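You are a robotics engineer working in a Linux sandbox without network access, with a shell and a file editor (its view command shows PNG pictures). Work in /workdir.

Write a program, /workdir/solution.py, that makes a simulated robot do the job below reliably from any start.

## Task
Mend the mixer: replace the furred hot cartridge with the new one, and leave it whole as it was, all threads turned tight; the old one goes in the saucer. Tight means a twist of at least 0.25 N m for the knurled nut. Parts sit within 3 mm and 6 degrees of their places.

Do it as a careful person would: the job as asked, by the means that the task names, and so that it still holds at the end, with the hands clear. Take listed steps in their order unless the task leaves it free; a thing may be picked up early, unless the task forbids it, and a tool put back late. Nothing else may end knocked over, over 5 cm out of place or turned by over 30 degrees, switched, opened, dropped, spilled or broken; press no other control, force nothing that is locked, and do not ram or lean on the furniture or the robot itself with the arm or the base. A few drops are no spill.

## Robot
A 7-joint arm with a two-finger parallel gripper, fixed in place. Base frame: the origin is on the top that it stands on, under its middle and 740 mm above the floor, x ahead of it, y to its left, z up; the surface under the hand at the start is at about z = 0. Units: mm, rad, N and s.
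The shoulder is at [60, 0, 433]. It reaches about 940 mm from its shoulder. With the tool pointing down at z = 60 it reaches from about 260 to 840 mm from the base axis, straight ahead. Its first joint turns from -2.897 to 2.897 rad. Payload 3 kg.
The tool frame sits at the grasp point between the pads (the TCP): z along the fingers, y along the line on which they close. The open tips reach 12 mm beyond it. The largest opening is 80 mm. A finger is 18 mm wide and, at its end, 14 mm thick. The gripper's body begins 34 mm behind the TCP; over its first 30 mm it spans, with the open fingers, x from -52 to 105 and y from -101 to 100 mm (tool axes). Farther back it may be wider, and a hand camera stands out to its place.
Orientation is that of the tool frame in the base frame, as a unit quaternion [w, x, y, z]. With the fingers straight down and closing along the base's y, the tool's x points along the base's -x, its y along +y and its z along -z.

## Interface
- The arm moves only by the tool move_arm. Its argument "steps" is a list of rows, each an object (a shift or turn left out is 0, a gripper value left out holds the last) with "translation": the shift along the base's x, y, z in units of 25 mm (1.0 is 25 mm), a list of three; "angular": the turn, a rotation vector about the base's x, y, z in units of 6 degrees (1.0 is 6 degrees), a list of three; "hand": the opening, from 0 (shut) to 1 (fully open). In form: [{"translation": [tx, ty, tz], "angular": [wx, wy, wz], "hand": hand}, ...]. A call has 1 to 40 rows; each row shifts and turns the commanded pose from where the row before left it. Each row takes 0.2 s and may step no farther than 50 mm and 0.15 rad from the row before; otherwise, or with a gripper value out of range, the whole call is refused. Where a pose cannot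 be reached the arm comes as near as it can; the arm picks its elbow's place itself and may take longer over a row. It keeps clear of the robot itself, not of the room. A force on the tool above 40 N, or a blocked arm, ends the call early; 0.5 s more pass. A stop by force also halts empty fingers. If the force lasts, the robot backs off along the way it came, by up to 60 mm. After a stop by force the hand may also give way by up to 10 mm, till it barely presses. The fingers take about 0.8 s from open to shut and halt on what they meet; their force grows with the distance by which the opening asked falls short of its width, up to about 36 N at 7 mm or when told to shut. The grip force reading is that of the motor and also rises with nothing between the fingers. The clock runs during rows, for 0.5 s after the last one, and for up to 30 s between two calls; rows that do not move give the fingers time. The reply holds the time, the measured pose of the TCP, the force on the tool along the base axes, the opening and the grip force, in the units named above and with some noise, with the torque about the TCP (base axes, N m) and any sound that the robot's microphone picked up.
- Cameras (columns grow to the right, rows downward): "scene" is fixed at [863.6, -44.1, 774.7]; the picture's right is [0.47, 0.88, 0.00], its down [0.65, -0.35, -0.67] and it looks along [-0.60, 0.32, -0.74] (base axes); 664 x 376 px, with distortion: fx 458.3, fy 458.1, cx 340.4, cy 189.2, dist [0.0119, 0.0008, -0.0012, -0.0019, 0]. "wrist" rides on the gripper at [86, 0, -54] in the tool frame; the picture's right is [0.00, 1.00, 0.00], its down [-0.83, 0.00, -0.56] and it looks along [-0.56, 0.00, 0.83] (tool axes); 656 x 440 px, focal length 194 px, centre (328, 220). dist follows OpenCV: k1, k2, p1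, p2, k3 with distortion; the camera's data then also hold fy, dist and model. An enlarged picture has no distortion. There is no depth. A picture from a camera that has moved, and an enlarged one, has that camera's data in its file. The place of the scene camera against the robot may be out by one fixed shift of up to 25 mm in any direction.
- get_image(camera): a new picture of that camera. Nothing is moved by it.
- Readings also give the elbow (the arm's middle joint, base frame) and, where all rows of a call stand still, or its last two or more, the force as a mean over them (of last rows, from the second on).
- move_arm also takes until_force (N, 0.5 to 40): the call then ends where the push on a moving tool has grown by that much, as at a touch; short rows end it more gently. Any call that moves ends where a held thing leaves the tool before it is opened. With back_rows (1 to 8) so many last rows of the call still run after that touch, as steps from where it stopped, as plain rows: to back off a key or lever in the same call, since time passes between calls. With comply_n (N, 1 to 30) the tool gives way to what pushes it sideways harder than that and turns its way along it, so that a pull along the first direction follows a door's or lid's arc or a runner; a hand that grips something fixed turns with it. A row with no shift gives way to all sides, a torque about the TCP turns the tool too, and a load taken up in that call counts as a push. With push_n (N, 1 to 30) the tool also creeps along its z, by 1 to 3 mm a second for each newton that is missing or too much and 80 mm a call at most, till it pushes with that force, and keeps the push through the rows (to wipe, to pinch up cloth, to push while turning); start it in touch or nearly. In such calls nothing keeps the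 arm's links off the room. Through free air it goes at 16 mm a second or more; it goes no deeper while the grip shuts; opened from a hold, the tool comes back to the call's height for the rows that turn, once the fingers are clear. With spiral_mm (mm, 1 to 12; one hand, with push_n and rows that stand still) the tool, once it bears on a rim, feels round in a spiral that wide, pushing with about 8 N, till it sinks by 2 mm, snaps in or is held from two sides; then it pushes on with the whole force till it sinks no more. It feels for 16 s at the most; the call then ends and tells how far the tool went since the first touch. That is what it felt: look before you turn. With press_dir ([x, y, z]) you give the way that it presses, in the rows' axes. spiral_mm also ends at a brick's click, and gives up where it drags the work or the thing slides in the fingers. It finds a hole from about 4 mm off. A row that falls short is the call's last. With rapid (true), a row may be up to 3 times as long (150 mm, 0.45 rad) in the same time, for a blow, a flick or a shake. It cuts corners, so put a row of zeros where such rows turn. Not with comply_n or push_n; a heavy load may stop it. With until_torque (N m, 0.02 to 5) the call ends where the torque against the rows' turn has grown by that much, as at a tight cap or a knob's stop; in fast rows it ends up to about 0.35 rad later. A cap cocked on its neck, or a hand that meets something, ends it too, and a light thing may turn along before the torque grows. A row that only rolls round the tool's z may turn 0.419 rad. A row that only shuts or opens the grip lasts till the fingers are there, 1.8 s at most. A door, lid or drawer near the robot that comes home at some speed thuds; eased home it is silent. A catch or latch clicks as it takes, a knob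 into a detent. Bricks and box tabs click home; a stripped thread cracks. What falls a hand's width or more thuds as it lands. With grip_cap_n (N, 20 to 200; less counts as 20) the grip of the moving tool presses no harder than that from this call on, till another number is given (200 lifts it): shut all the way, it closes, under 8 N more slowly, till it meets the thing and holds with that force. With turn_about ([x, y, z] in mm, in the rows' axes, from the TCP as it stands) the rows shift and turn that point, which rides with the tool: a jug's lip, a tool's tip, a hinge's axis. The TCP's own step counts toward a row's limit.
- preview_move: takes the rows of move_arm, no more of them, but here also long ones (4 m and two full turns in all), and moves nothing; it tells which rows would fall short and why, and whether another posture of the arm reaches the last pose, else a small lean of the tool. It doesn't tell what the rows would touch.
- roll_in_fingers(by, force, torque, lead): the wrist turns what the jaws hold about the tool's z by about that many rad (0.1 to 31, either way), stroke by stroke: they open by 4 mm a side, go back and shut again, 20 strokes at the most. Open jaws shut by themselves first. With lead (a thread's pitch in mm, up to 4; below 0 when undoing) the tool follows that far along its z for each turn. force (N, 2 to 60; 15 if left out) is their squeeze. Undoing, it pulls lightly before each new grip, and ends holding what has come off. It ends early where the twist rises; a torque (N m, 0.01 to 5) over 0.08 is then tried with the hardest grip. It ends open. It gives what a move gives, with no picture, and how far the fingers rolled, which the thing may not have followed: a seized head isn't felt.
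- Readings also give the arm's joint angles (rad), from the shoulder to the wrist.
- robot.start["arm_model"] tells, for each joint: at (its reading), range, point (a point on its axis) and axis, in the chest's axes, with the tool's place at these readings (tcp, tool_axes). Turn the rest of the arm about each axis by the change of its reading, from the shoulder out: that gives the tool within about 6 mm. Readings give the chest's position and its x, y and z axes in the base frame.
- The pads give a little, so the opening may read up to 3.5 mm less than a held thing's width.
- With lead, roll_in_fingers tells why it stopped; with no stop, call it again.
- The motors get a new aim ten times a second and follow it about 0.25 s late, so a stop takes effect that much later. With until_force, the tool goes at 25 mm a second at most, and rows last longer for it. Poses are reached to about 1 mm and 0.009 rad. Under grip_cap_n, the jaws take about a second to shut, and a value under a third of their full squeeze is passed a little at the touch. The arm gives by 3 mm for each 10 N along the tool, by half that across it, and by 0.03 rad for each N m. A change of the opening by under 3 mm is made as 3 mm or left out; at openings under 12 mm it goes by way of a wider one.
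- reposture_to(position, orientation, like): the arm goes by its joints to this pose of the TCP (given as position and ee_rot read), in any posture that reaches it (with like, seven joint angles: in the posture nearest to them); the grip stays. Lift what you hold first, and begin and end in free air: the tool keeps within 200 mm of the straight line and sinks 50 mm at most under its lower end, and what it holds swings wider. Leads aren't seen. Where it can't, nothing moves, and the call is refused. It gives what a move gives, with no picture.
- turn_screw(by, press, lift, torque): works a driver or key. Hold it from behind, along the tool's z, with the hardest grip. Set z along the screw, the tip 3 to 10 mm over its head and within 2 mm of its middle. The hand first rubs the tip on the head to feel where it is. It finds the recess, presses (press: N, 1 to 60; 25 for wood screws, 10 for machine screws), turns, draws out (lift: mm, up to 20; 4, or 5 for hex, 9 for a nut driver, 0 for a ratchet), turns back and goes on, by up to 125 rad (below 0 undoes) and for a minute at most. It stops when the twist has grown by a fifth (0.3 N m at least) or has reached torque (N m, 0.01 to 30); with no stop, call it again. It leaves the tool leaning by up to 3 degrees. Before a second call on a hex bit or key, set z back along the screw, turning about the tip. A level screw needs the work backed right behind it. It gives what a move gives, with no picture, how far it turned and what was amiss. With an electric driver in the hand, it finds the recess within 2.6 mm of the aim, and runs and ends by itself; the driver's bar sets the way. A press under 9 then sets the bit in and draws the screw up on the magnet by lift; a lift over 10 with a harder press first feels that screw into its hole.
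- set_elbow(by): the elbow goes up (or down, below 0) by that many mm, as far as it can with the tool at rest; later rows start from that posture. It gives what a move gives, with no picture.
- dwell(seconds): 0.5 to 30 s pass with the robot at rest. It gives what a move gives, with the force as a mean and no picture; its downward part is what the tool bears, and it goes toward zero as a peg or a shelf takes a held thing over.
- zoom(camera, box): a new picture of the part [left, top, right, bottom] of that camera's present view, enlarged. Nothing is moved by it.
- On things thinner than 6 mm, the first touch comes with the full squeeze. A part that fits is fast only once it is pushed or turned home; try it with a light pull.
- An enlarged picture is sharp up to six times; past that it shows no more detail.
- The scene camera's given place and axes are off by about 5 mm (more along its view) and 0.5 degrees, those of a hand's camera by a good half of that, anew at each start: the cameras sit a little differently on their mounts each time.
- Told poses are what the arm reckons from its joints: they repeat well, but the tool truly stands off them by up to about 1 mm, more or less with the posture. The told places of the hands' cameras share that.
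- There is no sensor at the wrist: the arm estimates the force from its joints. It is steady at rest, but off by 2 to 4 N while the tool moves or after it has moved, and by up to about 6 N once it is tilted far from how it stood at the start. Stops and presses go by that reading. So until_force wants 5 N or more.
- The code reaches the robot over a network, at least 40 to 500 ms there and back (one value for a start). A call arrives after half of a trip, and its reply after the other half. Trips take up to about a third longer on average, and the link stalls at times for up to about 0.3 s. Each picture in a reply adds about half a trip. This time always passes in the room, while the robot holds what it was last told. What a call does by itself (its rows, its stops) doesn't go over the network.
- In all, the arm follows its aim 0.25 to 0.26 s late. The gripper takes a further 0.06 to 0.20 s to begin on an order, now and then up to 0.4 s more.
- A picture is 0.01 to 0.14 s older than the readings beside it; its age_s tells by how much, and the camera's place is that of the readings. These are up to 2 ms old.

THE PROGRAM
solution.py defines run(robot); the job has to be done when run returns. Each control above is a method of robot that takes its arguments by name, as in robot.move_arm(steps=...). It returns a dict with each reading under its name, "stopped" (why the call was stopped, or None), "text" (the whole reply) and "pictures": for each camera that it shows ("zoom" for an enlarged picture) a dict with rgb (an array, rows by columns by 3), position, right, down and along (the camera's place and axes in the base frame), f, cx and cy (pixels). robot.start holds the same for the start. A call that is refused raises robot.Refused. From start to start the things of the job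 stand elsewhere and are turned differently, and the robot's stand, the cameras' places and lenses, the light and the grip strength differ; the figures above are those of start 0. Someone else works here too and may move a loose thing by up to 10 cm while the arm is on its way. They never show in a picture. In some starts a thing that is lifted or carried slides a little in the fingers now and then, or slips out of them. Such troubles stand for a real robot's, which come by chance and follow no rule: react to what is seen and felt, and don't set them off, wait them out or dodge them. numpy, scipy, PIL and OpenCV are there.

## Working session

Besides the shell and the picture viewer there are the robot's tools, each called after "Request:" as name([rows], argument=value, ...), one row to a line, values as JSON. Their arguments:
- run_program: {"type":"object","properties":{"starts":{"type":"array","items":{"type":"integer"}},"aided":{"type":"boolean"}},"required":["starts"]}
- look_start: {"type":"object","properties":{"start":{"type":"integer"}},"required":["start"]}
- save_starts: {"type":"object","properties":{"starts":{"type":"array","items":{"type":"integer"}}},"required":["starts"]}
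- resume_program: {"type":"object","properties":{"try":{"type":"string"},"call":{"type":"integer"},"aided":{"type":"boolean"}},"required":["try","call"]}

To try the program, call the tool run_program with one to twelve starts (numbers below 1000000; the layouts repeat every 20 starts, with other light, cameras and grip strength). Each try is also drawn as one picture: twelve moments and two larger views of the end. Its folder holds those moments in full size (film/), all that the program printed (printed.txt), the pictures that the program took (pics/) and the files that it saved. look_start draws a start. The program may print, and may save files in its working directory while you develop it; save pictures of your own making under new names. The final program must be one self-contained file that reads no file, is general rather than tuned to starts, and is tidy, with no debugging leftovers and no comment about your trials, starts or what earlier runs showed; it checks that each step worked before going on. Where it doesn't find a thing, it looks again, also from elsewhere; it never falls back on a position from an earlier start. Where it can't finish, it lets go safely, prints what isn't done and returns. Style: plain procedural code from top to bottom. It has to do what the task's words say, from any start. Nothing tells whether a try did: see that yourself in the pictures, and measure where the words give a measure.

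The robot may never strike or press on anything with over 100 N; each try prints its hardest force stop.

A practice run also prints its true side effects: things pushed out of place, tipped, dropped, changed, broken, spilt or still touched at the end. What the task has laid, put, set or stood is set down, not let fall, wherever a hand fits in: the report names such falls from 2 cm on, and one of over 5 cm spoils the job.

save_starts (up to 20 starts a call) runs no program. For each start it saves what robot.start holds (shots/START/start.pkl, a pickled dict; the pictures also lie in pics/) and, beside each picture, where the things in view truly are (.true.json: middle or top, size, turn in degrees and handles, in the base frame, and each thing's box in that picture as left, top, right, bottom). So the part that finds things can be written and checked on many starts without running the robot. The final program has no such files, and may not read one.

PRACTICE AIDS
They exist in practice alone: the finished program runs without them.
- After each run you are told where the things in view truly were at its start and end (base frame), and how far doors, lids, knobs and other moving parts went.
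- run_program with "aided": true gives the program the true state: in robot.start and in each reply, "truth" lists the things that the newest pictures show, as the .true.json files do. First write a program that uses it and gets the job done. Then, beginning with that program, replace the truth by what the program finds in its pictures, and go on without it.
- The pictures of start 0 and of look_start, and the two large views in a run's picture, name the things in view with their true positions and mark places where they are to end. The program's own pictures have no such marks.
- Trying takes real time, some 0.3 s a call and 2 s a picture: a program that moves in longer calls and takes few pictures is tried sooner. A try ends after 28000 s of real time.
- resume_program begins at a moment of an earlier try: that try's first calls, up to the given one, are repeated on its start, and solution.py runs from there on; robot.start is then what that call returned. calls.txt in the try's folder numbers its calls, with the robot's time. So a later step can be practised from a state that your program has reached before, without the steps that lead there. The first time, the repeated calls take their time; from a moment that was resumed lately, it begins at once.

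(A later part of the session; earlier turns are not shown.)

```bash
cd /workdir && awk '/Done: fit the shroud/{f=1} f' runs/041_start243/log.txt | grep -v "inspect move" | sed -E 's/ +/ /g' | cut -c1-200 | head -50; grep -E "spot" runs/041_start243/log.txt
```

```text
603 Done: fit the shroud 331
 #333 609 pick move p[534.1, 45.4, 51.3] o79.8 F[-1.5, -1.1, -1.0] Tz-0.03 q[0.0, 0.7, 0.0, 2.3, -0.2, 0.1, 0.1] 
609 match cross head [533.6 45.7 0. ] yaw 1 up 1.0 true [533.0, 46.0, 12.0] yaw 5.0 tilt 0 (0.51, 0.93)
609 match cross head [533.5 45.4 0. ] yaw 9 up 1.0 true [533.0, 46.0, 12.0] yaw 5.0 tilt 0 (0.53, 0.96)
 #336 611 pick move p[533.2, 45.6, 51.5] o79.8 F[-0.8, -0.3, -0.9] Tz-0.13 q[0.0, 0.7, 0.0, 2.4, -0.2, 0.1, 0.1] 
 #337 614 pick move p[533.1, 44.9, 13.1] o79.8 F[-1.7, -1.2, 0.0] Tz-0.11 q[0.0, 0.8, 0.0, 2.3, -0.2, 0.1, 0.1] 
 #338 616 pick move p[533.1, 44.9, 13.4] o57.2 F[-1.8, -1.2, 0.2] Tz-0.07 q[0.0, 0.8, 0.0, 2.3, -0.2, 0.1, 0.1] 
 #340 618 go_over_valve move p[448.2, 118.0, 48.7] o47.3 F[-0.6, -1.9, -0.4] Tz-0.12 q[0.3, 0.6, -0.0, 2.6, -0.1, -0.0, 0.4] ['stopped in row 9: the held thing left the tool; the commanded pose is ']
618 SLIP cross head [448. 118. 49.]
 #341 621 find_fallen dwel p[448.2, 117.8, 48.6] o0.0 F[-0.7, -2.4, -0.8] Tz-0.11 q[0.3, 0.6, -0.0, 2.6, -0.1, -0.0, 0.4] 
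 #343 625 sightings move p[447.6, 118.0, 300.4] o79.6 F[-0.8, -0.8, -1.5] Tz-0.17 q[0.1, -0.2, 0.2, 2.7, 0.1, 0.7, -0.1] 
625 suspects cross head [[474.0, 128.0, 12.0], [588.0, 245.0, 64.0], [593.0, 247.0, 64.0], [559.0, 250.0, 64.0], [554.0, 460.0, 18.0], [431.0, 253.0, 53.0], [321.0, 278.0, 28.0], [320.0, 256.0, 28.0]]
666 pose 0.75 mid [473. 126.5 12. ] axis [-0. -0. 1.] cross head [473. 126.5 0. ] yaw 4 up 1.0 true [473.0, 128.0, 12.0] yaw 3.0 tilt 0
666 SEARCH cross head [473. 126.5 0. ] yaw 4 up 1.0 true [473.0, 128.0, 12.0] yaw 3.0 tilt 0
 #358 696 pick move p[473.3, 127.0, 52.0] o79.6 F[-1.2, -1.0, -1.1] Tz-0.13 q[0.5, 0.6, -0.1, 2.5, 0.6, 0.1, 1.3] 
696 match cross head [472.9 126.2 0. ] yaw 2 up 1.0 true [473.0, 128.0, 12.0] yaw 3.0 tilt 0 (0.51, 0.94)
696 match cross head [472.7 126.1 0. ] yaw 6 up 1.0 true [473.0, 128.0, 12.0] yaw 3.0 tilt 0 (0.51, 0.94)
 #361 699 pick move p[472.8, 126.1, 51.9] o79.6 F[0.1, -0.7, -1.8] Tz-0.21 q[0.5, 0.6, -0.0, 2.5, 0.6, 0.1, 1.3] 
 #362 701 pick move p[472.3, 126.4, 13.8] o79.6 F[-1.3, -0.9, -0.1] Tz-0.15 q[0.4, 0.8, 0.0, 2.4, 0.6, -0.0, 1.3] 
 #363 703 pick move p[472.3, 126.2, 13.2] o57.2 F[-1.5, -1.2, 0.2] Tz-0.2 q[0.4, 0.8, 0.0, 2.4, 0.6, -0.0, 1.3] 
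 #365 705 go_over_valve move p[447.9, 143.2, 48.6] o0.0 F[0.6, -1.5, -0.7] Tz-0.19 q[0.5, 0.6, 0.0, 2.5, 0.5, -0.0, 1.2] ['stopped in row 4: the held thing left the tool; the commanded pose is ']
705 SLIP cross head [448. 143. 49.]
 #366 708 find_fallen dwel p[448.1, 143.1, 48.6] o0.0 F[0.3, -1.5, -0.8] Tz-0.17 q[0.5, 0.6, -0.0, 2.5, 0.5, 0.0, 1.2] 
 #368 714 sightings move p[447.7, 143.2, 300.0] o79.8 F[-0.5, -1.2, -1.8] Tz-0.13 q[0.2, -0.2, 0.2, 2.7, 0.1, 0.7, -0.0] 
714 suspects cross head [[461.0, 125.0, 12.0], [561.0, 254.0, 64.0], [519.0, 453.0, 18.0], [431.0, 254.0, 53.0], [295.0, 143.0, 28.0], [322.0, 283.0, 28.0], [313.0, 209.0, 28.0]]
751 pose 0.77 mid [459. 125. 12.] axis [0. 0. 1.] cross head [459. 125. 0.] yaw 7 up 1.0 true [459.0, 126.0, 12.0] yaw 8.0 tilt 0
751 SEARCH cross head [459. 125. 0.] yaw 7 up 1.0 true [459.0, 126.0, 12.0] yaw 8.0 tilt 0
 #383 776 pick move p[459.1, 125.3, 51.2] o79.8 F[-1.5, -1.0, -0.9] Tz-0.07 q[0.4, 0.6, -0.0, 2.5, 0.6, 0.0, 1.3] 
776 match cross head [459.1 124.3 0. ] yaw 12 up 1.0 true [459.0, 126.0, 12.0] yaw 8.0 tilt 0 (0.48, 0.96)
776 match cross head [459. 124.5 0. ] yaw 6 up 1.0 true [459.0, 126.0, 12.0] yaw 8.0 tilt 0 (0.48, 0.96)
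 #386 778 pick move p[458.7, 124.4, 51.4] o79.8 F[-0.4, -0.9, -0.1] Tz-0.05 q[0.4, 0.6, -0.0, 2.5, 0.6, 0.0, 1.3] 
 #387 780 pick move p[459.1, 124.8, 13.6] o79.8 F[-1.8, -0.6, -1.5] Tz-0.09 q[0.4, 0.8, 0.0, 2.4, 0.6, -0.0, 1.3] 
 #388 782 pick move p[459.0, 124.8, 13.7] o57.2 F[-1.6, -0.6, -1.5] Tz-0.08 q[0.4, 0.8, 0.0, 2.4, 0.6, -0.0, 1.3] 
 #390 784 go_over_valve move p[439.9, 138.7, 49.2] o13.0 F[-1.7, -1.3, -1.0] Tz-0.07 q[0.4, 0.6, 0.0, 2.5, 0.6, -0.0, 1.2] ['stopped in row 4: the held thing left the tool; the commanded pose is ']
784 SLIP cross head [440. 139. 49.]
 #391 786 find_fallen dwel p[439.8, 138.7, 49.1] o0.0 F[-1.9, -1.8, -1.3] Tz-0.12 q[0.4, 0.6, 0.0, 2.5, 0.6, -0.0, 1.2] 
 #393 792 sightings move p[439.2, 138.1, 300.1] o79.8 F[-1.0, -1.1, -0.7] Tz-0.17 q[0.2, -0.2, 0.2, 2.7, 0.1, 0.7, -0.0] 
792 suspects cross head [[455.0, 124.0, 12.0], [587.0, 248.0, 64.0], [579.0, 248.0, 64.0], [516.0, 454.0, 18.0], [431.0, 255.0, 53.0]]
830 pose 0.75 mid [454.9 123.4 12. ] axis [ 0. -0. 1.] cross head [454.9 123.4 0. ] yaw 7 up 1.0 true [455.0, 124.0, 12.0] yaw 7.0 tilt 0
830 SEARCH cross head [454.9 123.4 0. ] yaw 7 up 1.0 true [455.0, 124.0, 12.0] yaw 7.0 tilt 0
 #408 854 pick move p[454.6, 123.0, 51.8] o79.8 F[-1.4, -1.6, -1.5] Tz-0.16 q[0.4, 0.6, -0.0, 2.5, 0.6, 0.0, 1.3] 
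854 match cross head [454.9 122.9 0. ] yaw 12 up 1.0 true [455.0, 124.0, 12.0] yaw 7.0 tilt 0 (0.49, 0.94)
854 match cross head [454.9 122.9 0. ] yaw 10 up 1.0 true [455.0, 124.0, 12.0] yaw 7.0 tilt 0 (0.5, 0.96)
 #411 856 pick move p[454.6, 123.1, 51.9] o79.8 F[-1.2, -1.2, -0.2] Tz-0.2 q[0.4, 0.6, -0.0, 2.5, 0.6, 0.0, 1.2] 
 #412 858 pick move p[454.8, 123.3, 13.4] o79.8 F[-1.2, -1.4, -0.1] Tz-0.24 q[0.4, 0.7, 0.0, 2.4, 0.6, -0.1, 1.2] 
 #413 860 pick move p[454.7, 123.3, 13.4] o57.2 F[-1.2, -1.4, -0.1] Tz-0.24 q[0.4, 0.7, 0.0, 2.4, 0.6, -0.1, 1.2] 
 #415 865 go_over_valve move p[442.3, 313.8, 151.5] o57.2 F[0.2, -1.2, -2.5] Tz-0.13 q[0.8, 0.4, -0.1, 2.4, 0.1, 0.4, 0.7] 
865 track True 0.72 hot err [ 0.7 -0.7] yaw -7.1/-7.0
 #417 866 go_over_valve move p[442.3, 313.6, 151.5] o57.2 F[0.3, -1.2, -2.5] Tz-0.13 q[0.8, 0.4, -0.1, 2.4, 0.1, 0.4, 0.7] 
866 depth cross head -0.5 true [1.3 0.2 0. ] tilt 0
72 spot index button [459. 166.   0.] 0
95 spot cross head [534.  46.   0.] 0
122 spot shroud [413.  76.   0.] 0
282 spot knurled nut [653.  16.   0.] 0
```

```bash
cd /workdir && wc -l src/*.py && cat src/a_head.py src/b_motion.py
```

```text
  156 src/a_head.py
  256 src/aided_main.py
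   38 src/aided_vision.py
  235 src/b_motion.py
  189 src/c_vision.py
  273 src/d_survey.py
   86 src/dev.py
  484 src/e_steps.py
 1717 total
"""Replace the hot cartridge of the mixer tap. Units: mm, degrees, N."""
from types import SimpleNamespace

import cv2
import numpy as np
from scipy.optimize import least_squares
from scipy.spatial.transform import Rotation

UP = np.array([0.0, 0.0, 1.0])
SHOULDER = np.array([60.0, 0.0])
STAND = (np.array([-195, -140]), np.array([153, 207]))
STAND_TOP = 100
POLE = np.array([-165.0, 160.0])
FOREARM_LEAN = 30
WRIST_SWAY = 35
HOVER = 38
MAP_CELL = 5
MAP_HALF = 1000

# The mixer, measured from the foot of its hot valve: x toward the cold valve, y along the spout.
BOARD = (np.array([-45, -55]), np.array([195, 55]))
BOARD_TOP = 35
DECK = (np.array([-20, -20]), np.array([170, 20]))
LABEL_SIZE = (49.45, 18.05)
MARKS = (("red", (0, -41, 35)), ("red", (0, 0, 134)), ("blue", (150, -41, 35)), ("blue", (150, 0, 134)))
SOCKET_TOP = 80
STEM_TOP = 122
NUT_PITCH = 1.45

TRAY_FLOOR = 4
SAUCER_FLOOR = 5


def ring(radius, height, count=24):
    angles = np.linspace(0, 2 * np.pi, count, endpoint=False)
    return np.c_[radius * np.cos(angles), radius * np.sin(angles), np.full(count, height)]


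def lathe(*profile):
    """Points on a convex body, from the radii and heights of its profile."""
    return np.vstack([ring(radius, height, 60) for radius, height in profile])


ARM = [lathe((3.4, 12), (3.6, 20)), lathe((3.6, 20), (5.4, 25), (5.4, 28.5))]
ARMS = [Rotation.from_euler("yz", (90, turn), degrees=True).apply(piece) + 14.8 * UP for piece in ARM for turn in (0, 90, 180, 270)]
ARM_BACKS = np.vstack([ring(distance, 18, 4) for distance in (17, 20, 23, 26)])
CARTRIDGE = dict(radius=12, height=60, seat=62, waist=46, width=9, face=ring(9, 27), rims=[(12, 27, 1), (3.7, 60, 1), (11, 0, -1)],
                 pieces=[lathe((11, 0), (12, 1.5), (12, 27)), lathe((4.4, 27), (4.4, 58.5), (3.7, 60))])

# seat: height of the foot when fitted; grip: TCP above the foot; waist: where it is taken when askew;
# width: between the pads; pieces: the bodies that give the outline; rims: radius, height and facing of
# the circles on its ends; face: points that have its colour when it is upright.
BUTTON = SimpleNamespace(name="index button", radius=9.5, height=13, seat=123, grip=14.8, waist=6, width=19, colour="red",
                         pieces=[lathe((4.2, 0), (9.4, 1.2), (9.4, 10.7), (6.9, 13))], rims=[(6.9, 13, 1), (4.2, 1, -1)], face=ring(6, 13))
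HEAD = SimpleNamespace(name="cross head", radius=29, height=24, seat=100, grip=13.5, waist=14.8, width=58, colour="pale",
                       pieces=[lathe((12.2, 0), (12.2, 24)), *ARMS], rims=[(6.2, 24, 1), (12.2, 24, 1), (6.7, 0, -1), (12.2, 0, -1)],
                       face=np.vstack([ring(9.5, 24, 12), ARM_BACKS]))
SHROUD = SimpleNamespace(name="shroud", radius=25, height=42, seat=58, grip=34, waist=21, width=50, colour="pale",
                         pieces=[lathe((25, 0), (25, 35), (22, 39.5), (10, 42))], rims=[(6, 42, 1), (21.7, 0, -1)], face=ring(13, 42))
NUT = SimpleNamespace(name="knurled nut", radius=20.5, height=24, seat=69, grip=21.5, waist=12, width=41, colour="brass",
                      pieces=[lathe((20.5, 0), (20.5, 21.5), (18.7, 24))], rims=[(6.9, 24, 1), (16.3, 0, -1)], face=ring(14, 24))
OLD = SimpleNamespace(name="old cartridge", grip=54, colour="green", **CARTRIDGE)
NEW = SimpleNamespace(name="new cartridge", grip=56, colour="brass", **CARTRIDGE)
SAUCER = SimpleNamespace(name="saucer", radius=70, height=24, colour="red", pieces=[], rims=[(70, 23, 1)], face=ring(55, 12))


class Trouble(Exception):
    """A step that could not be done."""


# ---------------------------------------------------------------- geometry

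def spin(yaw):
    return Rotation.from_euler("z", yaw, degrees=True).as_matrix()


def unit(vector):
    return vector / (np.linalg.norm(vector, axis=-1, keepdims=True) + 1e-9)


def azimuth(point):
    return np.degrees(np.arctan2(point[1] - SHOULDER[1], point[0] - SHOULDER[0]))


def reach(point):
    return np.linalg.norm(np.asarray(point)[:2] - SHOULDER)


def polar(distance, angle):
    return SHOULDER + distance * spin(angle)[:2, 0]


def wrap(angle, period=360.0):
    return (angle + period / 2) % period - period / 2


def square(half, step):
    """Level shifts that fill a square."""
    ticks = np.arange(-half, half + step / 2, step)
    return np.array([(x, y, 0.0) for y in ticks for x in ticks])


def box_distance(points, low, high):
    outside = np.maximum(low - points, points - high)
    return np.linalg.norm(np.maximum(outside, 0), axis=-1) + np.minimum(outside.max(axis=-1), 0)


def tilted(lean):
    """The turn that makes the downward direction lean this horizontal way, in degrees."""
    return Rotation.from_rotvec([lean[1], -lean[0], 0.0], degrees=True).as_matrix()


def lean_of(direction):
    """The lean that points the fingers in this direction."""
    return unit(direction[:2]) * np.degrees(np.arccos(np.clip(-direction[2], -1, 1)))


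def tool_axes(yaw, lean=(0.0, 0.0)):
    """Fingers down, turned by yaw and leaning."""
    return tilted(lean) @ spin(yaw) @ np.diag([-1.0, 1.0, -1.0])


def pitched(yaw, pitch):
    """The lean that turns the hand about the line on which it closes; above 0 its camera goes up."""
    return -pitch * spin(yaw)[:2, 0]


def on_mixer(job, point):
    return np.array([*job.hot, 0.0]) + spin(job.mixer_yaw) @ point


def from_mixer(job, points):
    return (points[..., :2] - job.hot) @ spin(job.mixer_yaw)[:2, :2]


def placed(part, foot, axes):
    """Where a loose part is: the middle of its foot and its axes."""
    return SimpleNamespace(part=part, foot=np.asarray(foot, float), axes=axes)


def middle_of(place):
    return place.foot + place.axes[:, 2] * place.part.height / 2


def overhang(part, axes):
    """How far a part that is turned so reaches below the middle of its foot."""
    return -(np.vstack(part.pieces) @ axes[2]).min()


def resting(part, middle, axes, floor):
    """A part on a floor, with its middle over this place."""
    return placed(part, [*(middle - axes[:, 2] * part.height / 2)[:2], floor + overhang(part, axes)], axes)


def yaw_of(axes):
    return np.degrees(np.arctan2(-axes[0, 1], axes[1, 1]))


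# ---------------------------------------------------------------- moving

def note_reply(job, reply):
    job.reply = reply
    job.tcp = np.array(reply["position"], float)
    job.axes = Rotation.from_quat(np.roll(reply["ee_rot"], -1)).as_matrix()
    job.sounds += [line for line in reply["text"].splitlines() if line.startswith("heard")]
    return reply


def aim_here(job):
    """Take the measured pose as the commanded one, as the robot does after a stop."""
    job.aim, job.aim_axes = job.tcp, job.axes
    facing = azimuth(job.tcp) - np.degrees(job.reply["joint angles"][6])
    job.yaw = facing + wrap(yaw_of(job.axes) - facing)


def unfolded(position):
    """The nearest place outward to which the arm can fold with the fingers down."""
    least = 88 + np.sqrt(max(215 ** 2 - (position[2] - 226) ** 2, 0))
    return np.array([*polar(max(reach(position), least), azimuth(position)), position[2]])


def rows_for(job, poses):
    rows = []
    for (before, before_axes), (position, axes) in zip([(job.aim, job.aim_axes), *poses], poses):
        turn = Rotation.from_matrix(axes @ before_axes.T).as_rotvec(degrees=True)
        rows.append({"translation": ((position - before) / 25).tolist(), "angular": (turn / 6).tolist()})
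    return rows


def between(start, end, step):
    """Poses in a straight line from one (position, axes) to another."""
    shift, turn = end[0] - start[0], Rotation.from_matrix(end[1] @ start[1].T).as_rotvec()
    count = int(max(np.linalg.norm(shift) / step, np.linalg.norm(turn) / 0.14)) + 1
    return [(unfolded(start[0] + shift * share), Rotation.from_rotvec(turn * share).as_matrix() @ start[1])
            for share in np.arange(1, count + 1) / count]


def follow(job, poses, opening=None, rest=0, **limits):
    """Run the tool through (position, axes) poses; returns why it stopped early, or None."""
    rows = rows_for(job, poses) + [{} for _ in range(rest)]
    if poses:
        job.aim, job.aim_axes = poses[-1]
    if opening is not None:
        rows[0]["hand"] = min(opening, 80) / 80
    for first in range(0, len(rows), 40):
        stopped = note_reply(job, job.robot.move_arm(steps=rows[first:first + 40], **limits))["stopped"]
        reached = poses[min(first + 39, len(poses) - 1)][0] if poses else job.tcp
        if not stopped and "out of reach" in job.reply["text"] and np.linalg.norm(job.tcp - reached) > 4:
            stopped = "out of reach"
        if stopped:
            break
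    if stopped or "push_n" in limits:
        aim_here(job)
    return stopped


def trim_aim(job):
    """In free air: take in how far the tool stands off its aim, so that the next move makes up for it."""
    miss = job.tcp - job.aim
    job.aim = job.aim + miss * np.interp(np.linalg.norm(miss), (0.8, 2.5), (0.3, 0.8))


def move(job, position, yaw=None, lean=(0.0, 0.0), step=25.0, **options):
    """Straight move."""
    job.yaw = job.yaw if yaw is None else yaw
    end = (np.asarray(position, float), tool_axes(job.yaw, lean))
    return follow(job, between((job.aim, job.aim_axes), end, step), **options)


def set_opening(job, opening):
    note_reply(job, job.robot.move_arm(steps=[{"hand": min(opening, 80) / 80}]))


def holds(job, part):
    return part.width - 3.5 < job.reply["opening"] < part.width + 1.5


# ---------------------------------------------------------------- keeping clear

def patch(xs, ys, z):
    return [(x, y, z) for x in xs for y in ys]


def hand_points(position, axes, opening, part=None):
    """Points on the underside of the hand and of what it holds."""
    sides = np.array([-1, 1])
    points = patch((-9, 9), np.outer(sides, opening / 2 + np.array([0, 14])).ravel(), 12)
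    points += patch((-11, 11), sides * (opening / 2 + 27), -14)
    points += patch((-30, 0, 30), np.linspace(-101, 101, 11), -34)
    points += patch((50, 70, 88, 105), (-18, 0, 18), -44)
    points += patch((-52,), (-17, 0, 17), -46)
    points += [*ring(45, -103, 12), *ring(48, -160, 8), *ring(48, -220, 8)]
    if part:
        points += list(ring(part.radius, part.grip, 8))
    return position + np.array(points) @ axes.T


def wrist_points(position, lean=(0.0, 0.0), sway=0):
    """Points on the underside of the wrist: it lies toward the forearm, bulges out to its left and may sway to either side."""
    points = np.array(patch((-135, -105, -75, -45), (-52, -22, 8, 38, 68, 98, 128), 157))
    facing = azimuth(polar(FOREARM_LEAN, azimuth(position)) - lean)
    return position + np.vstack([points @ spin(facing + turn).T for turn in {-sway, 0, sway}]) @ tilted(lean).T


def arm_points(position, yaw, lean, opening, part=None, sway=0):
    return np.vstack([hand_points(position, tool_axes(yaw, lean), opening, part), wrist_points(position, lean, sway)])


def map_value(grid, flat):
    cells = np.clip(np.rint((flat + MAP_HALF) / MAP_CELL).astype(int), 0, len(grid) - 1)
    return grid[cells[..., 1], cells[..., 0]]


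def solids(job, points, skip):
    """For the stand, the room, the mixer and each loose thing: how far the points are beside it, and its top."""
    flat = points[..., :2]
    found = [(box_distance(flat, *STAND), STAND_TOP), (np.linalg.norm(flat - POLE, axis=-1) - 25, 1000)]
    if job.room is not None:
        local = from_mixer(job, points)
        found += [(map_value(job.room, flat), 270),
                  (box_distance(local, *BOARD), BOARD_TOP),
                  (box_distance(local, np.array([0, 0]), np.array([150, 0])) - 27, 60),
                  (np.linalg.norm(local, axis=-1) - 29, job.stack_top),
                  (np.linalg.norm(local - [150, 0], axis=-1) - 29, 136),
                  (box_distance(local, np.array([75, 0]), np.array([75, 92])) - 11, 248)]
    for place in job.places.values():
        if place.part is not skip:
            part, middle = place.part, middle_of(place)
            radius = part.radius if place.axes[2, 2] > 0.9 else np.hypot(part.radius, part.height / 2)
            found.append((np.linalg.norm(flat - middle[:2], axis=-1) - radius, middle[2] + max(part.height / 2, min(radius, middle[2]))))
    return found


def clearance(job, points, skip=None):
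    return np.min([np.maximum(beside, points[..., 2] - top) for beside, top in solids(job, points, skip)], axis=0)


def lift_needed(job, bodies, skip):
    """How far each set of points must rise to pass over all that is in its way."""
    return np.max([np.where(beside < 10, top + 16 - bodies[..., 2], 0) for beside, top in solids(job, bodies, skip)], axis=(0, 2))


def yaws_at(position, wanted, step):
    """The yaws, in steps from the wanted one, that the last joint allows at this place."""
    yaws = wanted + np.arange(-360, 360, step)
    return yaws[np.abs(yaws - azimuth(position) - 40) < 148]


def best_yaw(job, position, opening, wanted, step=5, lean=(0.0, 0.0), skip=None):
    """The yaw near the wanted one that keeps the hand clear at this place, and its clearance."""
    yaws = yaws_at(position, wanted, step)
    bodies = np.array([hand_points(position, tool_axes(yaw, lean), opening) for yaw in yaws])
    gaps = clearance(job, bodies, skip).min(axis=1)
    best = np.argmax(np.minimum(gaps, 15) - 0.03 * np.abs(yaws - wanted) - 0.08 * np.maximum(yaws - azimuth(position) - 108, 0))
    return yaws[best], gaps[best]


def tracks(job, position, yaw, opening, part):
    """Ways to a pose, round the shoulder and as low as is clear; the handiest first."""
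    start = job.aim
    swing, stretch = wrap(azimuth(position) - azimuth(start)), reach(position) - reach(start)
    length = np.hypot(np.radians(swing) * max(reach(start), reach(position)), stretch)
    options = []
    for bulge in (0, -0.3 * length, 0.3 * length):
        for begin, end in ((0, 1), (0, 0.5), (0.5, 1)):
            count = max((length + 3 * abs(bulge)) / 30, abs(yaw - job.yaw) / 7 / (end - begin))
            shares = np.linspace(0, 1, int(count) + 2)
            reaches = reach(start) + shares * stretch + bulge * np.sin(np.pi * shares)
            reaches[1:-1] = np.clip(reaches[1:-1], min(reach(position), reach(start), 330), 760)
            places = [np.array([*polar(distance, azimuth(start) + share * swing), 0.0]) for share, distance in zip(shares, reaches)]
            yaws = np.interp(shares, (begin, end), (job.yaw, yaw))
            turns = [tool_axes(turn) for turn in yaws]
            for sway in (WRIST_SWAY, 0):
                bodies = np.array([arm_points(place, turn, (0, 0), opening, part, sway) for place, turn in zip(places, yaws)])
                needed = np.maximum(lift_needed(job, bodies, part), (35 + part.grip if part else 67) * (length > 30))
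                needed = np.r_[start[2], np.maximum(needed[:-1], needed[1:]), position[2]]
                heights = np.minimum(np.maximum.accumulate(needed), np.maximum.accumulate(needed[::-1])[::-1])
                corners = [(place + z * UP, axes) for place, axes, z in zip(places, turns, np.maximum(heights[:-1], heights[1:]))]
                options.append((heights.max() + 0.5 * heights.mean() + 3 * len(corners) - 6 * sway, [*corners, (position, turns[-1])]))
    return [corners for _, corners in sorted(options, key=lambda option: option[0])]


def in_reach(job, corners):
    corners = [(unfolded(position), axes) for position, axes in corners]
    if len(corners) > 40:
        corners = [corners[index] for index in np.linspace(0, len(corners) - 1, 40).astype(int)]
    return "would fall short" not in job.robot.preview_move(steps=rows_for(job, corners))


def travel(job, position, yaw, opening=None, part=None):
    """Go to a pose clear of all that is known; returns why it stopped early, or None."""
    position = np.asarray(position, float)
    if part is None and abs(job.reply["joint angles"][2]) > 1.2 and np.linalg.norm(position[:2] - job.aim[:2]) > 120:
        unwind(job)
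    options = tracks(job, position, yaw, max(job.reply["opening"], opening or 0), part)
    corners = next((corners for corners in options if in_reach(job, corners)), None)
    if corners is None:
        return "out of reach"
    poses = [pose for start, end in zip([(job.aim, job.aim_axes), *corners], corners) for pose in between(start, end, 33)]
    job.yaw = yaw
    stopped = follow(job, poses, opening)
    trim_aim(job)
    return stopped


def raise_elbow(job):
    note_reply(job, job.robot.set_elbow(by=200))
    aim_here(job)


def reposture(job, facing, height):
    """Go by the joints to the arm's plain posture in this direction; False if it finds no way."""
    turn = np.roll(Rotation.from_matrix(tool_axes(facing)).as_quat(), 1)
    try:
        note_reply(job, job.robot.reposture_to(position=[*polar(470, facing).tolist(), height], orientation=turn.tolist(),
                                               like=[float(np.radians(min(facing, 160))), -0.2, 0.0, 2.3, 0.0, 1.0, 0.0]))
    except job.robot.Refused:
        return False
    aim_here(job)
    return True


def unwind(job):
    """High in free air, bring the elbow over the line from the shoulder to the hand."""
    move(job, [*job.aim[:2], max(job.aim[2], 400)])
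    if reposture(job, np.clip(azimuth(job.aim), -80, 80), 450) or azimuth(job.aim) < 100:
        return
    # The arm lies behind the pole of its stand: draw it out backward, then fold it past the pole.
    for back in (175, 165, 185):
        if reposture(job, back, 450) and any(reposture(job, facing, height) for height in (450, 520, 600) for facing in range(80, -1, -10)):
            return
```

```bash
cd /workdir && cat src/e_steps.py
```

```text
# ---------------------------------------------------------------- handling the parts

def go_over_valve(job, height, opening=None, part=None, roll=0):
    """Bring the tool over the hot valve as it stands now; False if the part left the fingers on the way."""
    for _ in range(4):
        stopped = travel(job, [*job.hot, height], job.mixer_yaw + roll, opening, part)
        if part and not holds(job, part):
            return False
        if not track_mixer(job):
            find_mixer(job, azimuth(job.hot), part)
        elif not stopped and np.linalg.norm(job.hot - job.aim[:2]) < 5:
            move(job, [*job.hot, height], job.mixer_yaw + roll)
            trim_aim(job)
            return not part or holds(job, part)
    raise Trouble("the way to the hot valve is blocked")


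def held_depth(job, part):
    """How far the held part's foot is below the TCP: it may have slid in the fingers."""
    axes = job.axes @ np.diag([-1.0, 1.0, -1.0])
    view = look_at(job, job.tcp - (part.grip - part.height / 2) * axes[:, 2], 45)
    depths = part.grip + np.arange(-4, 16, 0.25)
    edges = outline(part, axes, unit(view.eye - job.tcp + (part.grip - part.height / 2) * axes[:, 2]))
    scores = np.max([edge_scores(view, edges, job.tcp - np.outer(depths, axes[:, 2]) + shift @ axes.T, 0.4)
                     for shift in square(0.8, 0.4)], axis=0)
    return max(depths[np.argmax(scores)], part.grip - 1) if scores.max() > 0.25 else part.grip


def is_on_valve(job, part):
    """Whether the part is on the hot valve, seen from above it with the fingers open."""
    go_over_valve(job, 170, 80)
    view = look_at(job, np.array([*job.hot, part.seat + part.height / 2]), 45)
    feet = [np.array([*job.hot, part.seat + rise]) for rise in (0, 2.5, 5)]
    return best_match(view, part, feet, [spin(job.mixer_yaw)] * 3, 2) is not None


def unscrew(job):
    """Turn the gripped nut stroke by stroke till a light pull lifts it."""
    low, high = roll_range(job)
    height, turned = job.aim[2], 0
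    while turned < 1900:
        stroke = job.mixer_yaw + high - job.yaw
        height, turned = height + NUT_PITCH * stroke / 360, turned + stroke
        move(job, [*job.hot, height], job.mixer_yaw + high, rest=2)
        if job.undone + turned > 900:
            force, before = job.reply["wrist_force"][2], job.tcp[2]
            move(job, [*job.hot, height + 3.5], rest=3)
            if job.tcp[2] - before > 2 and job.reply["wrist_force"][2] - force > -5:
                job.undone += turned
                return
            move(job, [*job.hot, height])
        regrip_nut(job, height, low)
    raise Trouble("the knurled nut does not come free")


def regrip_nut(job, height, roll):
    set_opening(job, NUT.width + 11)
    move(job, [*job.hot, height], job.mixer_yaw + roll)
    trim_aim(job)
    set_opening(job, 0)
    if not holds(job, NUT):
        raise Trouble("the knurled nut is not between the fingers")


def tighten(job):
    """Run the nut down its thread and twist it tight."""
    low, high = roll_range(job)
    height, turned = NUT.seat + NUT.grip + 4, 0
    regrip_nut(job, height, high)
    while turned < 2200:
        height = max(height - NUT_PITCH * (high - low) / 360, NUT.seat + NUT.grip - 0.5)
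        stopped = move(job, [*job.hot, height], job.mixer_yaw + low, until_torque=0.35, rest=2)
        turned += job.mixer_yaw + high - job.yaw
        regrip_nut(job, height, high)
        if (stopped and turned > job.undone - 250) or turned > job.undone + 150:
            twist = 0.5 if turned < job.undone + 400 else 0.38
            reply = note_reply(job, job.robot.roll_in_fingers(by=0.9, force=40, torque=twist, lead=NUT_PITCH))
            aim_here(job)
            if "torque asked" in reply["text"]:
                return
            regrip_nut(job, height, high)
    raise Trouble("the knurled nut does not get tight")


def take_off(job, part, top):
    """Lift a part off the hot valve, whose top is then at the given height; False if it slips out."""
    for _ in range(3):
        go_over_valve(job, job.stack_top + 30, part.width + 20)
        stopped = move(job, [*job.hot, part.seat + part.grip], step=10, until_force=10)
        set_opening(job, 0)
        if not stopped and holds(job, part):
            break
        set_opening(job, part.width + 20)
    else:
        raise Trouble(f"the {part.name} cannot be gripped")
    job.held = part
    if part is NUT:
        unscrew(job)
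    stopped = move(job, [*job.hot, job.aim[2] + 6], step=2) or move(job, [*job.hot, top + 16 + part.grip], step=12)
    if stopped and holds(job, part):
        raise Trouble(f"the {part.name} is stuck")
    job.stack_top = top
    return holds(job, part)


def free_spot(job, part, refused, pitch=0):
    """A bare place near the mixer with room for the hand, and a yaw at which the wrist bends freely to this pitch there."""
    spots = np.array([*job.hot, 0.0]) + square(450, 15)
    reaches = np.linalg.norm(spots[:, :2] - SHOULDER, axis=1)
    bare = np.maximum(map_value(job.bench, spots[:, :2]), map_value(job.tray, spots[:, :2]) * (abs(pitch) > 26))
    space = np.min([beside for beside, _ in solids(job, spots, part)], axis=0)
    usable = (reaches > 350 - abs(pitch)) & (reaches < 680) & (bare > 45) & (space > 60)
    for other in refused:
        usable &= np.linalg.norm(spots[:, :2] - other[:2], axis=1) > 70
    best = (-np.inf, None, None)
    for spot, edge, room in zip(spots[usable], bare[usable], space[usable]):
        for turn in (0, -30, -60, 30, 60) if pitch else (0,):
            yaw, grip = azimuth(spot) + turn + 180 * (pitch < -14), spot + 15 * UP
            if abs(azimuth(spot)) > 100 or yaw > azimuth(spot) + 188 or reach(spot[:2] - 2.6 * pitched(yaw, pitch)) > 680:
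                continue
            bodies = [arm_points(grip + 10 * UP, yaw, pitched(yaw, share * pitch), 80) for share in (0, 0.5, 1) if pitch]
            gap = clearance(job, np.vstack([*bodies, wrist_points(grip, sway=WRIST_SWAY)]), part).min()
            score = min(edge, 100) + min(room, 90) + 1.5 * min(gap, 70) - 0.25 * np.linalg.norm(spot[:2] - job.hot) + 0.3 * min(reach(spot), 420) - 0.5 * abs(turn)
            if gap > 15 and score > best[0]:
                best = (score, spot + floor_at(job, spot) * UP, yaw)
    if best[1] is None:
        raise Trouble(f"there is no room for the {part.name}")
    return best[1:]


def lower_onto(job, part, end, lean=(0.0, 0.0)):
    """Lower the held part till it rests with the TCP at about this end, and let go; False if it does not."""
    for _ in range(2):
        move(job, end - 6 * UP, lean=lean, step=3, until_force=6)
        if not holds(job, part):
            return False
        if job.tcp[2] < end[2] + 5:
            set_opening(job, part.width + 18)
            job.held = None
            return True
    move(job, job.aim + 20 * UP, lean=lean)
    return False


def park(job, part):
    """Stand the held part on the bench; False if it slips out."""
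    refused = []
    while len(refused) < 4:
        spot, yaw = free_spot(job, part, refused)
        yaw, _ = best_yaw(job, spot + part.grip * UP, part.width + 22, yaw)
        stopped = travel(job, spot + (part.grip + 25) * UP, yaw, part=part)
        if holds(job, part) and not stopped and lower_onto(job, part, spot + held_depth(job, part) * UP):
            job.places[part.name] = placed(part, [*job.tcp[:2], 0], spin(yaw))
            move(job, spot + (part.grip + 40) * UP)
            return True
        if not holds(job, part):
            return False
        refused.append(spot)
    raise Trouble(f"the {part.name} cannot be set down")


def best_release(part, foot, axes):
    """For a part that lies so in the tool's frame: the cost, the pitch and the TCP's height of the best way to let it go.

    It is stood up if it can be, else laid on its side, from where the next grip can stand it up.
    """
    options = []
    for pitch in range(-44, 71, 2):
        tool = tool_axes(0, pitched(0, pitch))
        touch = overhang(part, tool @ axes) - tool[2] @ foot
        fall = max(3 - hand_points(np.zeros(3), tool, 0)[:, 2].min() - touch, 0)
        tilt = np.degrees(np.arccos(np.clip(tool[2] @ axes[:, 2], -1, 1)))
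        if fall < 12:
            options.append(((tilt if tilt < 42 else 100 + 1.5 * abs(tilt - 90)) + 2.5 * fall + 0.3 * abs(pitch), pitch, touch + fall))
    return min(options)


def askew_grips(job, place, opening):
    """Ways to take a part with a pitched hand; those that leave it most nearly upright first."""
    part, axis = place.part, place.axes[:, 2]
    floor = place.foot[2] - overhang(part, place.axes)
    waist = place.foot + part.waist * axis
    beneath = SimpleNamespace(**vars(job))
    if np.linalg.norm(place.foot[:2] - job.hot) < 25:
        beneath.stack_top = floor
    if part is HEAD:
        closings = [place.axes @ spin(turn)[:, 1] for turn in range(0, 360, 45 if 0.3 < abs(axis[2]) < 0.8 else 90)]
    else:
        closings = [unit(np.cross(axis, np.cross(way, axis))) for way in ring(1, 0, 24) if abs(way @ axis) < 0.6]
    options = []
    for closing in closings:
        for pitch in (0, -14, 14, -28, 28):
            lean = lean_of(Rotation.from_rotvec(pitch * closing, degrees=True).apply(unit(closing * closing[2] - UP)))
            level = tilted(lean).T @ closing
            yaw = azimuth(waist) + 40 + wrap(np.degrees(np.arctan2(-level[0], level[1])) - azimuth(waist) - 40)
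            outward = max(lean @ unit(waist[:2] - SHOULDER), 0)
            if abs(yaw - azimuth(waist) - 40) > 148 or np.linalg.norm(lean) > 40 or outward > 16:
                continue
            tool = tool_axes(yaw, lean)
            grip = waist - max(2, (waist[2] - floor - 17.5) / tool[2, 2]) * tool[:, 2]
            way = np.array([grip - back * tool[:, 2] for back in range(0, 330, 15)])
            gaps = clearance(beneath, np.array([arm_points(position, yaw, lean, opening) for position in way]), part).min(axis=1)
            free = lift_needed(job, np.array([arm_points(position, yaw, (0, 0), opening, part) for position in way]), part) == 0
            free &= (way[:, 2] > floor + part.height + 45) & (gaps > 20)
            gap = gaps[:np.argmax(free) + 1].min()
            if free.any() and gap > 3 and hand_points(grip, tool, opening)[:, 2].min() > floor_at(job, waist) + 1:
                cost, *release = best_release(part, tool.T @ (place.foot - grip), tool.T @ place.axes)
                cost += 0.15 * np.linalg.norm(lean) + 1.5 * outward + 0.02 * abs(yaw - azimuth(grip)) - 0.6 * min(gap, 20)
                cost -= 0.5 * min(clearance(job, wrist_points(grip, lean, WRIST_SWAY), part).min(), 20)
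                options.append((cost, SimpleNamespace(yaw=yaw, lean=lean, grip=grip, entry=way[np.argmax(free)], release=release)))
    return [way for _, way in sorted(options, key=lambda option: option[0])]


def take_askew(job, place):
    """Lift a part with a pitched hand; returns the way it is held, or None if it is not in the fingers."""
    opening = min(2 * place.part.radius + 22, 80)
    ways = askew_grips(job, place, opening)
    while ways:
        way = ways[0]
        ways = [other for other in ways if abs(other.yaw - way.yaw) > 25 or np.linalg.norm(other.lean - way.lean) > 10]
        tool = tool_axes(way.yaw, way.lean)
        if travel(job, way.entry, way.yaw, opening) or not in_reach(job, between((way.entry, tool), (way.grip, tool), 30)):
            continue
        stopped = move(job, way.entry, lean=way.lean, until_force=15) or move(job, way.grip, lean=way.lean, step=10, until_force=10)
        touched = np.linalg.norm(job.tcp - way.grip) < 25
        if not stopped:
            set_opening(job, 0)
        move(job, way.entry, lean=way.lean, step=10, until_force=20)
        move(job, way.entry, until_force=20)
        raise_elbow(job)
        if touched:
            return None if stopped or job.reply["opening"] < 4 else way
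    raise Trouble(f"the {place.part.name} is out of the hand's reach")


def set_right(job, place):
    """Take a part that lies askew or out of plain reach to a free spot, as nearly upright as can be; returns where it may be now."""
    part, way = place.part, take_askew(job, place)
    if not way:
        return middle_of(place)
    job.held = part
    del job.places[part.name]
    pitch, height = way.release
    refused = []
    while len(refused) < 4:
        spot, yaw = free_spot(job, part, refused, pitch)
        lean, above = pitched(yaw, pitch), spot + (height + 30) * UP
        stopped = travel(job, above + 15 * UP, yaw, part=part) or move(job, above, lean=lean, until_force=15)
        if not stopped and job.reply["opening"] > 4:
            move(job, spot + (height - 2) * UP, lean=lean, step=3, until_force=6)
        end = job.tcp
        if job.reply["opening"] < 4 or end[2] < spot[2] + height + 10:
            job.held = None
            set_opening(job, 2 * part.radius + 18)
            note_reply(job, job.robot.dwell(seconds=1))
            move(job, job.aim - 45 * job.axes[:, 2], lean=lean, step=10, until_force=15)
            move(job, job.aim + 70 * UP, lean=lean)
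            move(job, job.aim)
            return end
        move(job, above, lean=lean)
        move(job, above + 15 * UP)
        refused.append(spot)
    raise Trouble(f"the {part.name} cannot be set down")


def pick(job, part):
    """Grip a loose part from above, wherever and however it lies now."""
    opening, hindered = min(part.width + 22, 80), 0
    for attempt in range(12):
        place = job.places[part.name]
        grip = place.foot + part.grip * UP
        yaw, gap = best_yaw(job, grip, opening, yaw_of(place.axes), 90 if part is HEAD else 5, skip=part)
        if not stands(job, place) or min(gap, clearance(job, wrist_points(grip), part).min() - 8) < 2 or hindered > 1:
            search(job, part, set_right(job, place) if attempt else middle_of(place))
            hindered = 0
            continue
        stopped = travel(job, grip + HOVER * UP, yaw, opening)
        seen = turned_match(look_at(job, middle_of(place), 50), part, place.foot, 14)
        if not seen:
            search(job, part, place.foot)
            seen = job.places[part.name]
        if not stands(job, seen):
            continue
        if part is HEAD:
            yaw += wrap(yaw_of(seen.axes) - yaw, 90)
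        job.places[part.name] = placed(part, seen.foot, spin(yaw))
        if np.linalg.norm(seen.foot - place.foot) > 6:
            continue
        hindered += 1
        grip = seen.foot + part.grip * UP
        if stopped or travel(job, grip + HOVER * UP, yaw, opening):
            continue
        if not move(job, grip, step=10, until_force=10):
            set_opening(job, 0)
            if holds(job, part):
                del job.places[part.name]
                job.held = part
                return
            set_opening(job, opening)
        move(job, grip + HOVER * UP)
        search(job, part, seen.foot)
    raise Trouble(f"the {part.name} cannot be picked up")


def find_fallen(job, part):
    """After a slip: True if the part is on its seat on the hot valve, else find where it lies."""
    job.held, fell, top = None, job.tcp, job.stack_top
    job.stack_top = max(top, part.seat + part.height)
    note_reply(job, job.robot.dwell(seconds=2))
    if np.linalg.norm(fell[:2] - job.hot) < 30 and is_on_valve(job, part):
        return True
    job.stack_top = top
    search(job, part, fell)
    return False


def lay_in_saucer(job):
    """Stand the held old cartridge in the saucer, leaning the hand where that is far; False if it does not end there."""
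    for _ in range(5):
        saucer = job.places[SAUCER.name].foot
        outward = np.array([*unit(saucer[:2] - SHOULDER), 0.0])
        spot = saucer - outward * np.clip(reach(saucer) - 750, 0, 24)
        angle = np.clip((reach(spot) - 760) / 4.4, 0, 25)
        lean = outward[:2] * angle
        rest = spot + (SAUCER_FLOOR + OLD.radius * np.sin(np.radians(angle))) * UP
        down = tool_axes(0, lean)[:, 2]
        yaw, _ = best_yaw(job, rest - OLD.grip * down, 27, azimuth(spot), lean=lean, skip=SAUCER)
        above = np.array([*polar(min(reach(spot), 740), azimuth(spot)), 105])
        stopped = travel(job, above, yaw, part=OLD) or move(job, rest - OLD.grip * down + 40 * UP, lean=lean, until_force=10)
        if not holds(job, OLD):
            return False
        depth = held_depth(job, OLD)
        seen = best_match(look(job), SAUCER, [saucer], [np.eye(3)], 24)
        if not seen:
            move(job, above)
            seen = find_saucer(job, saucer)
        job.places[SAUCER.name] = seen
        if not stopped and np.linalg.norm(seen.foot - saucer) < 8 and lower_onto(job, OLD, rest - depth * down, lean):
            move(job, job.aim - 40 * down, lean=lean)
            move(job, above)
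            job.places[OLD.name] = placed(OLD, spot + SAUCER_FLOOR * UP, np.eye(3))
            return is_in_saucer(job)
        if not holds(job, OLD):
            return False
        move(job, above)
    raise Trouble("the old cartridge cannot be put in the saucer")


def is_in_saucer(job):
    saucer = job.places[SAUCER.name].foot
    return any(area > 60 and np.linalg.norm((place - saucer)[:2]) < 55 for place, area in blobs(look_at(job, saucer + 20 * UP, 75), OLD.colour, 20))


def find_saucer(job, near):
    for turn in (0, -20, 20):
        facing = azimuth(near) + turn
        travel(job, [*polar(np.clip(reach(near) - 80, 350, 700), facing), 300], facing, part=job.held)
        seen = spot_saucer(look(job))
        if seen:
            return seen
    raise Trouble("the saucer is not to be seen")


def put_on(job, part, entry):
    """Lower the held part onto the hot valve, whose top is at entry, till it is home; False if it slips out."""
    home = part.seat + (5 if part is NUT else 0)
    roll = roll_range(job)[1] if part is NUT else 0
    for _ in range(3):
        if not go_over_valve(job, entry + 16 + part.grip, part=part, roll=roll):
            return False
        depth = held_depth(job, part)
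        move(job, [*job.hot, entry + 4 + depth])
        if not move(job, [*job.hot, home + depth + 3], step=2.5, until_force=12):
            move(job, [*job.hot, home + depth - 7], step=1.5, until_force=22 if part is BUTTON else 12)
        if holds(job, part) and job.tcp[2] - depth > home + 3:
            follow(job, [], rest=10, push_n=8, spiral_mm=3)
            move(job, [*job.aim[:2], home + depth - 7], step=2, until_force=14)
        if not holds(job, part):
            return False
        if job.tcp[2] - depth < home + 3:
            return True
        move(job, [*job.aim[:2], entry + 16 + depth], step=8)
    raise Trouble(f"the {part.name} does not go home")


def press_button_home(job):
    """The button's catch snaps as it takes and pops as it lets go."""
    for force in (18, 26):
        catches = [sound for sound in job.sounds if "snap" in sound or "pop" in sound]
        if catches and catches[-1].rfind("snap") > catches[-1].rfind("pop"):
            return
        go_over_valve(job, 165, 0)
        set_opening(job, 0)
        move(job, [*job.hot, 138], step=3, until_force=force)
        move(job, [*job.hot, 165])


def lies_well(job, place):
    """Whether a part that has fallen can stay where it is."""
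    if place.part is OLD:
        return floor_at(job, middle_of(place)) == SAUCER_FLOOR
    return stands(job, place) and box_distance(from_mixer(job, place.foot), *BOARD) > 40


def remove(job, part, top):
    """Take a part off the hot valve: the old cartridge goes in the saucer, any other on the bench."""
    put_away = lay_in_saucer if part is OLD else lambda job: park(job, part)
    on_valve = True
    for _ in range(5):
        if not on_valve:
            pick(job, part)
        if (not on_valve or take_off(job, part, top)) and put_away(job):
            return
        on_valve = find_fallen(job, part)
        if not on_valve and lies_well(job, job.places[part.name]):
            return
    raise Trouble(f"the {part.name} keeps slipping out")


def refit(job, part):
    """Fetch a part and fit it on the hot valve."""
    entry = job.stack_top
    for _ in range(5):
        pick(job, part)
        if put_on(job, part, entry):
            if part is NUT:
                tighten(job)
            set_opening(job, part.width + 18)
            job.held, job.stack_top = None, max(STEM_TOP, part.seat + part.height)
            move(job, [*job.hot, 170])
            if is_on_valve(job, part):
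                return
            search(job, part, job.tcp)
        elif find_fallen(job, part):
            if take_off(job, part, entry) and park(job, part):
                continue
            find_fallen(job, part)
        job.stack_top = entry
    raise Trouble(f"the {part.name} cannot be fitted")


def leave(job):
    """Set down whatever is still held and take the hand away."""
    if job.held and holds(job, job.held):
        if np.linalg.norm(job.tcp[:2] - job.hot) < 10 and job.tcp[2] - job.held.grip < STEM_TOP:
            set_opening(job, job.held.width + 18)
        else:
            move(job, [*job.aim[:2], job.held.grip - 6], step=5, until_force=6)
            set_opening(job, job.held.width + 18)
    if job.hot is not None and np.linalg.norm(job.tcp[:2] - job.hot) < 10:
        move(job, job.aim, max(job.yaw, job.mixer_yaw))
    move(job, [*job.aim[:2], max(job.aim[2], 300)], until_force=15)


def run(robot):
    job = SimpleNamespace(robot=robot, sounds=[], mount=np.zeros(6), hot=None, label=np.array(MARKS[0][1], float),
                          room=None, places={}, held=None, stack_top=136, undone=0)
    note_reply(job, robot.start)
    aim_here(job)
    job.lens = prepared(robot.start["pictures"]["wrist"], job.mount)
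    job.lens.eye, job.lens.axes = job.axes.T @ (job.lens.eye - job.tcp), job.axes.T @ job.lens.axes
    steps = [("find the things", survey, ()),
             ("locate the hot valve", calibrate, ()),
             ("take off the index button", remove, (BUTTON, 124)),
             ("take off the cross head", remove, (HEAD, STEM_TOP)),
             ("take off the shroud", remove, (SHROUD, STEM_TOP)),
             ("unscrew the knurled nut", remove, (NUT, STEM_TOP)),
             ("put the old cartridge in the saucer", remove, (OLD, SOCKET_TOP)),
             ("fit the new cartridge", refit, (NEW,)),
             ("screw the knurled nut tight", refit, (NUT,)),
             ("fit the shroud", refit, (SHROUD,)),
             ("fit the cross head", refit, (HEAD,)),
             ("fit the index button", refit, (BUTTON,)),
             ("press the index button home", press_button_home, ())]
    try:
        while steps:
            _, action, arguments = steps[0]
            action(job, *arguments)
            print("Done:", steps.pop(0)[0])
    except (Trouble, robot.Refused) as trouble:
        print(f"Stopped: {trouble}. Not done: {'; '.join(step[0] for step in steps)}.")
    leave(job)
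```

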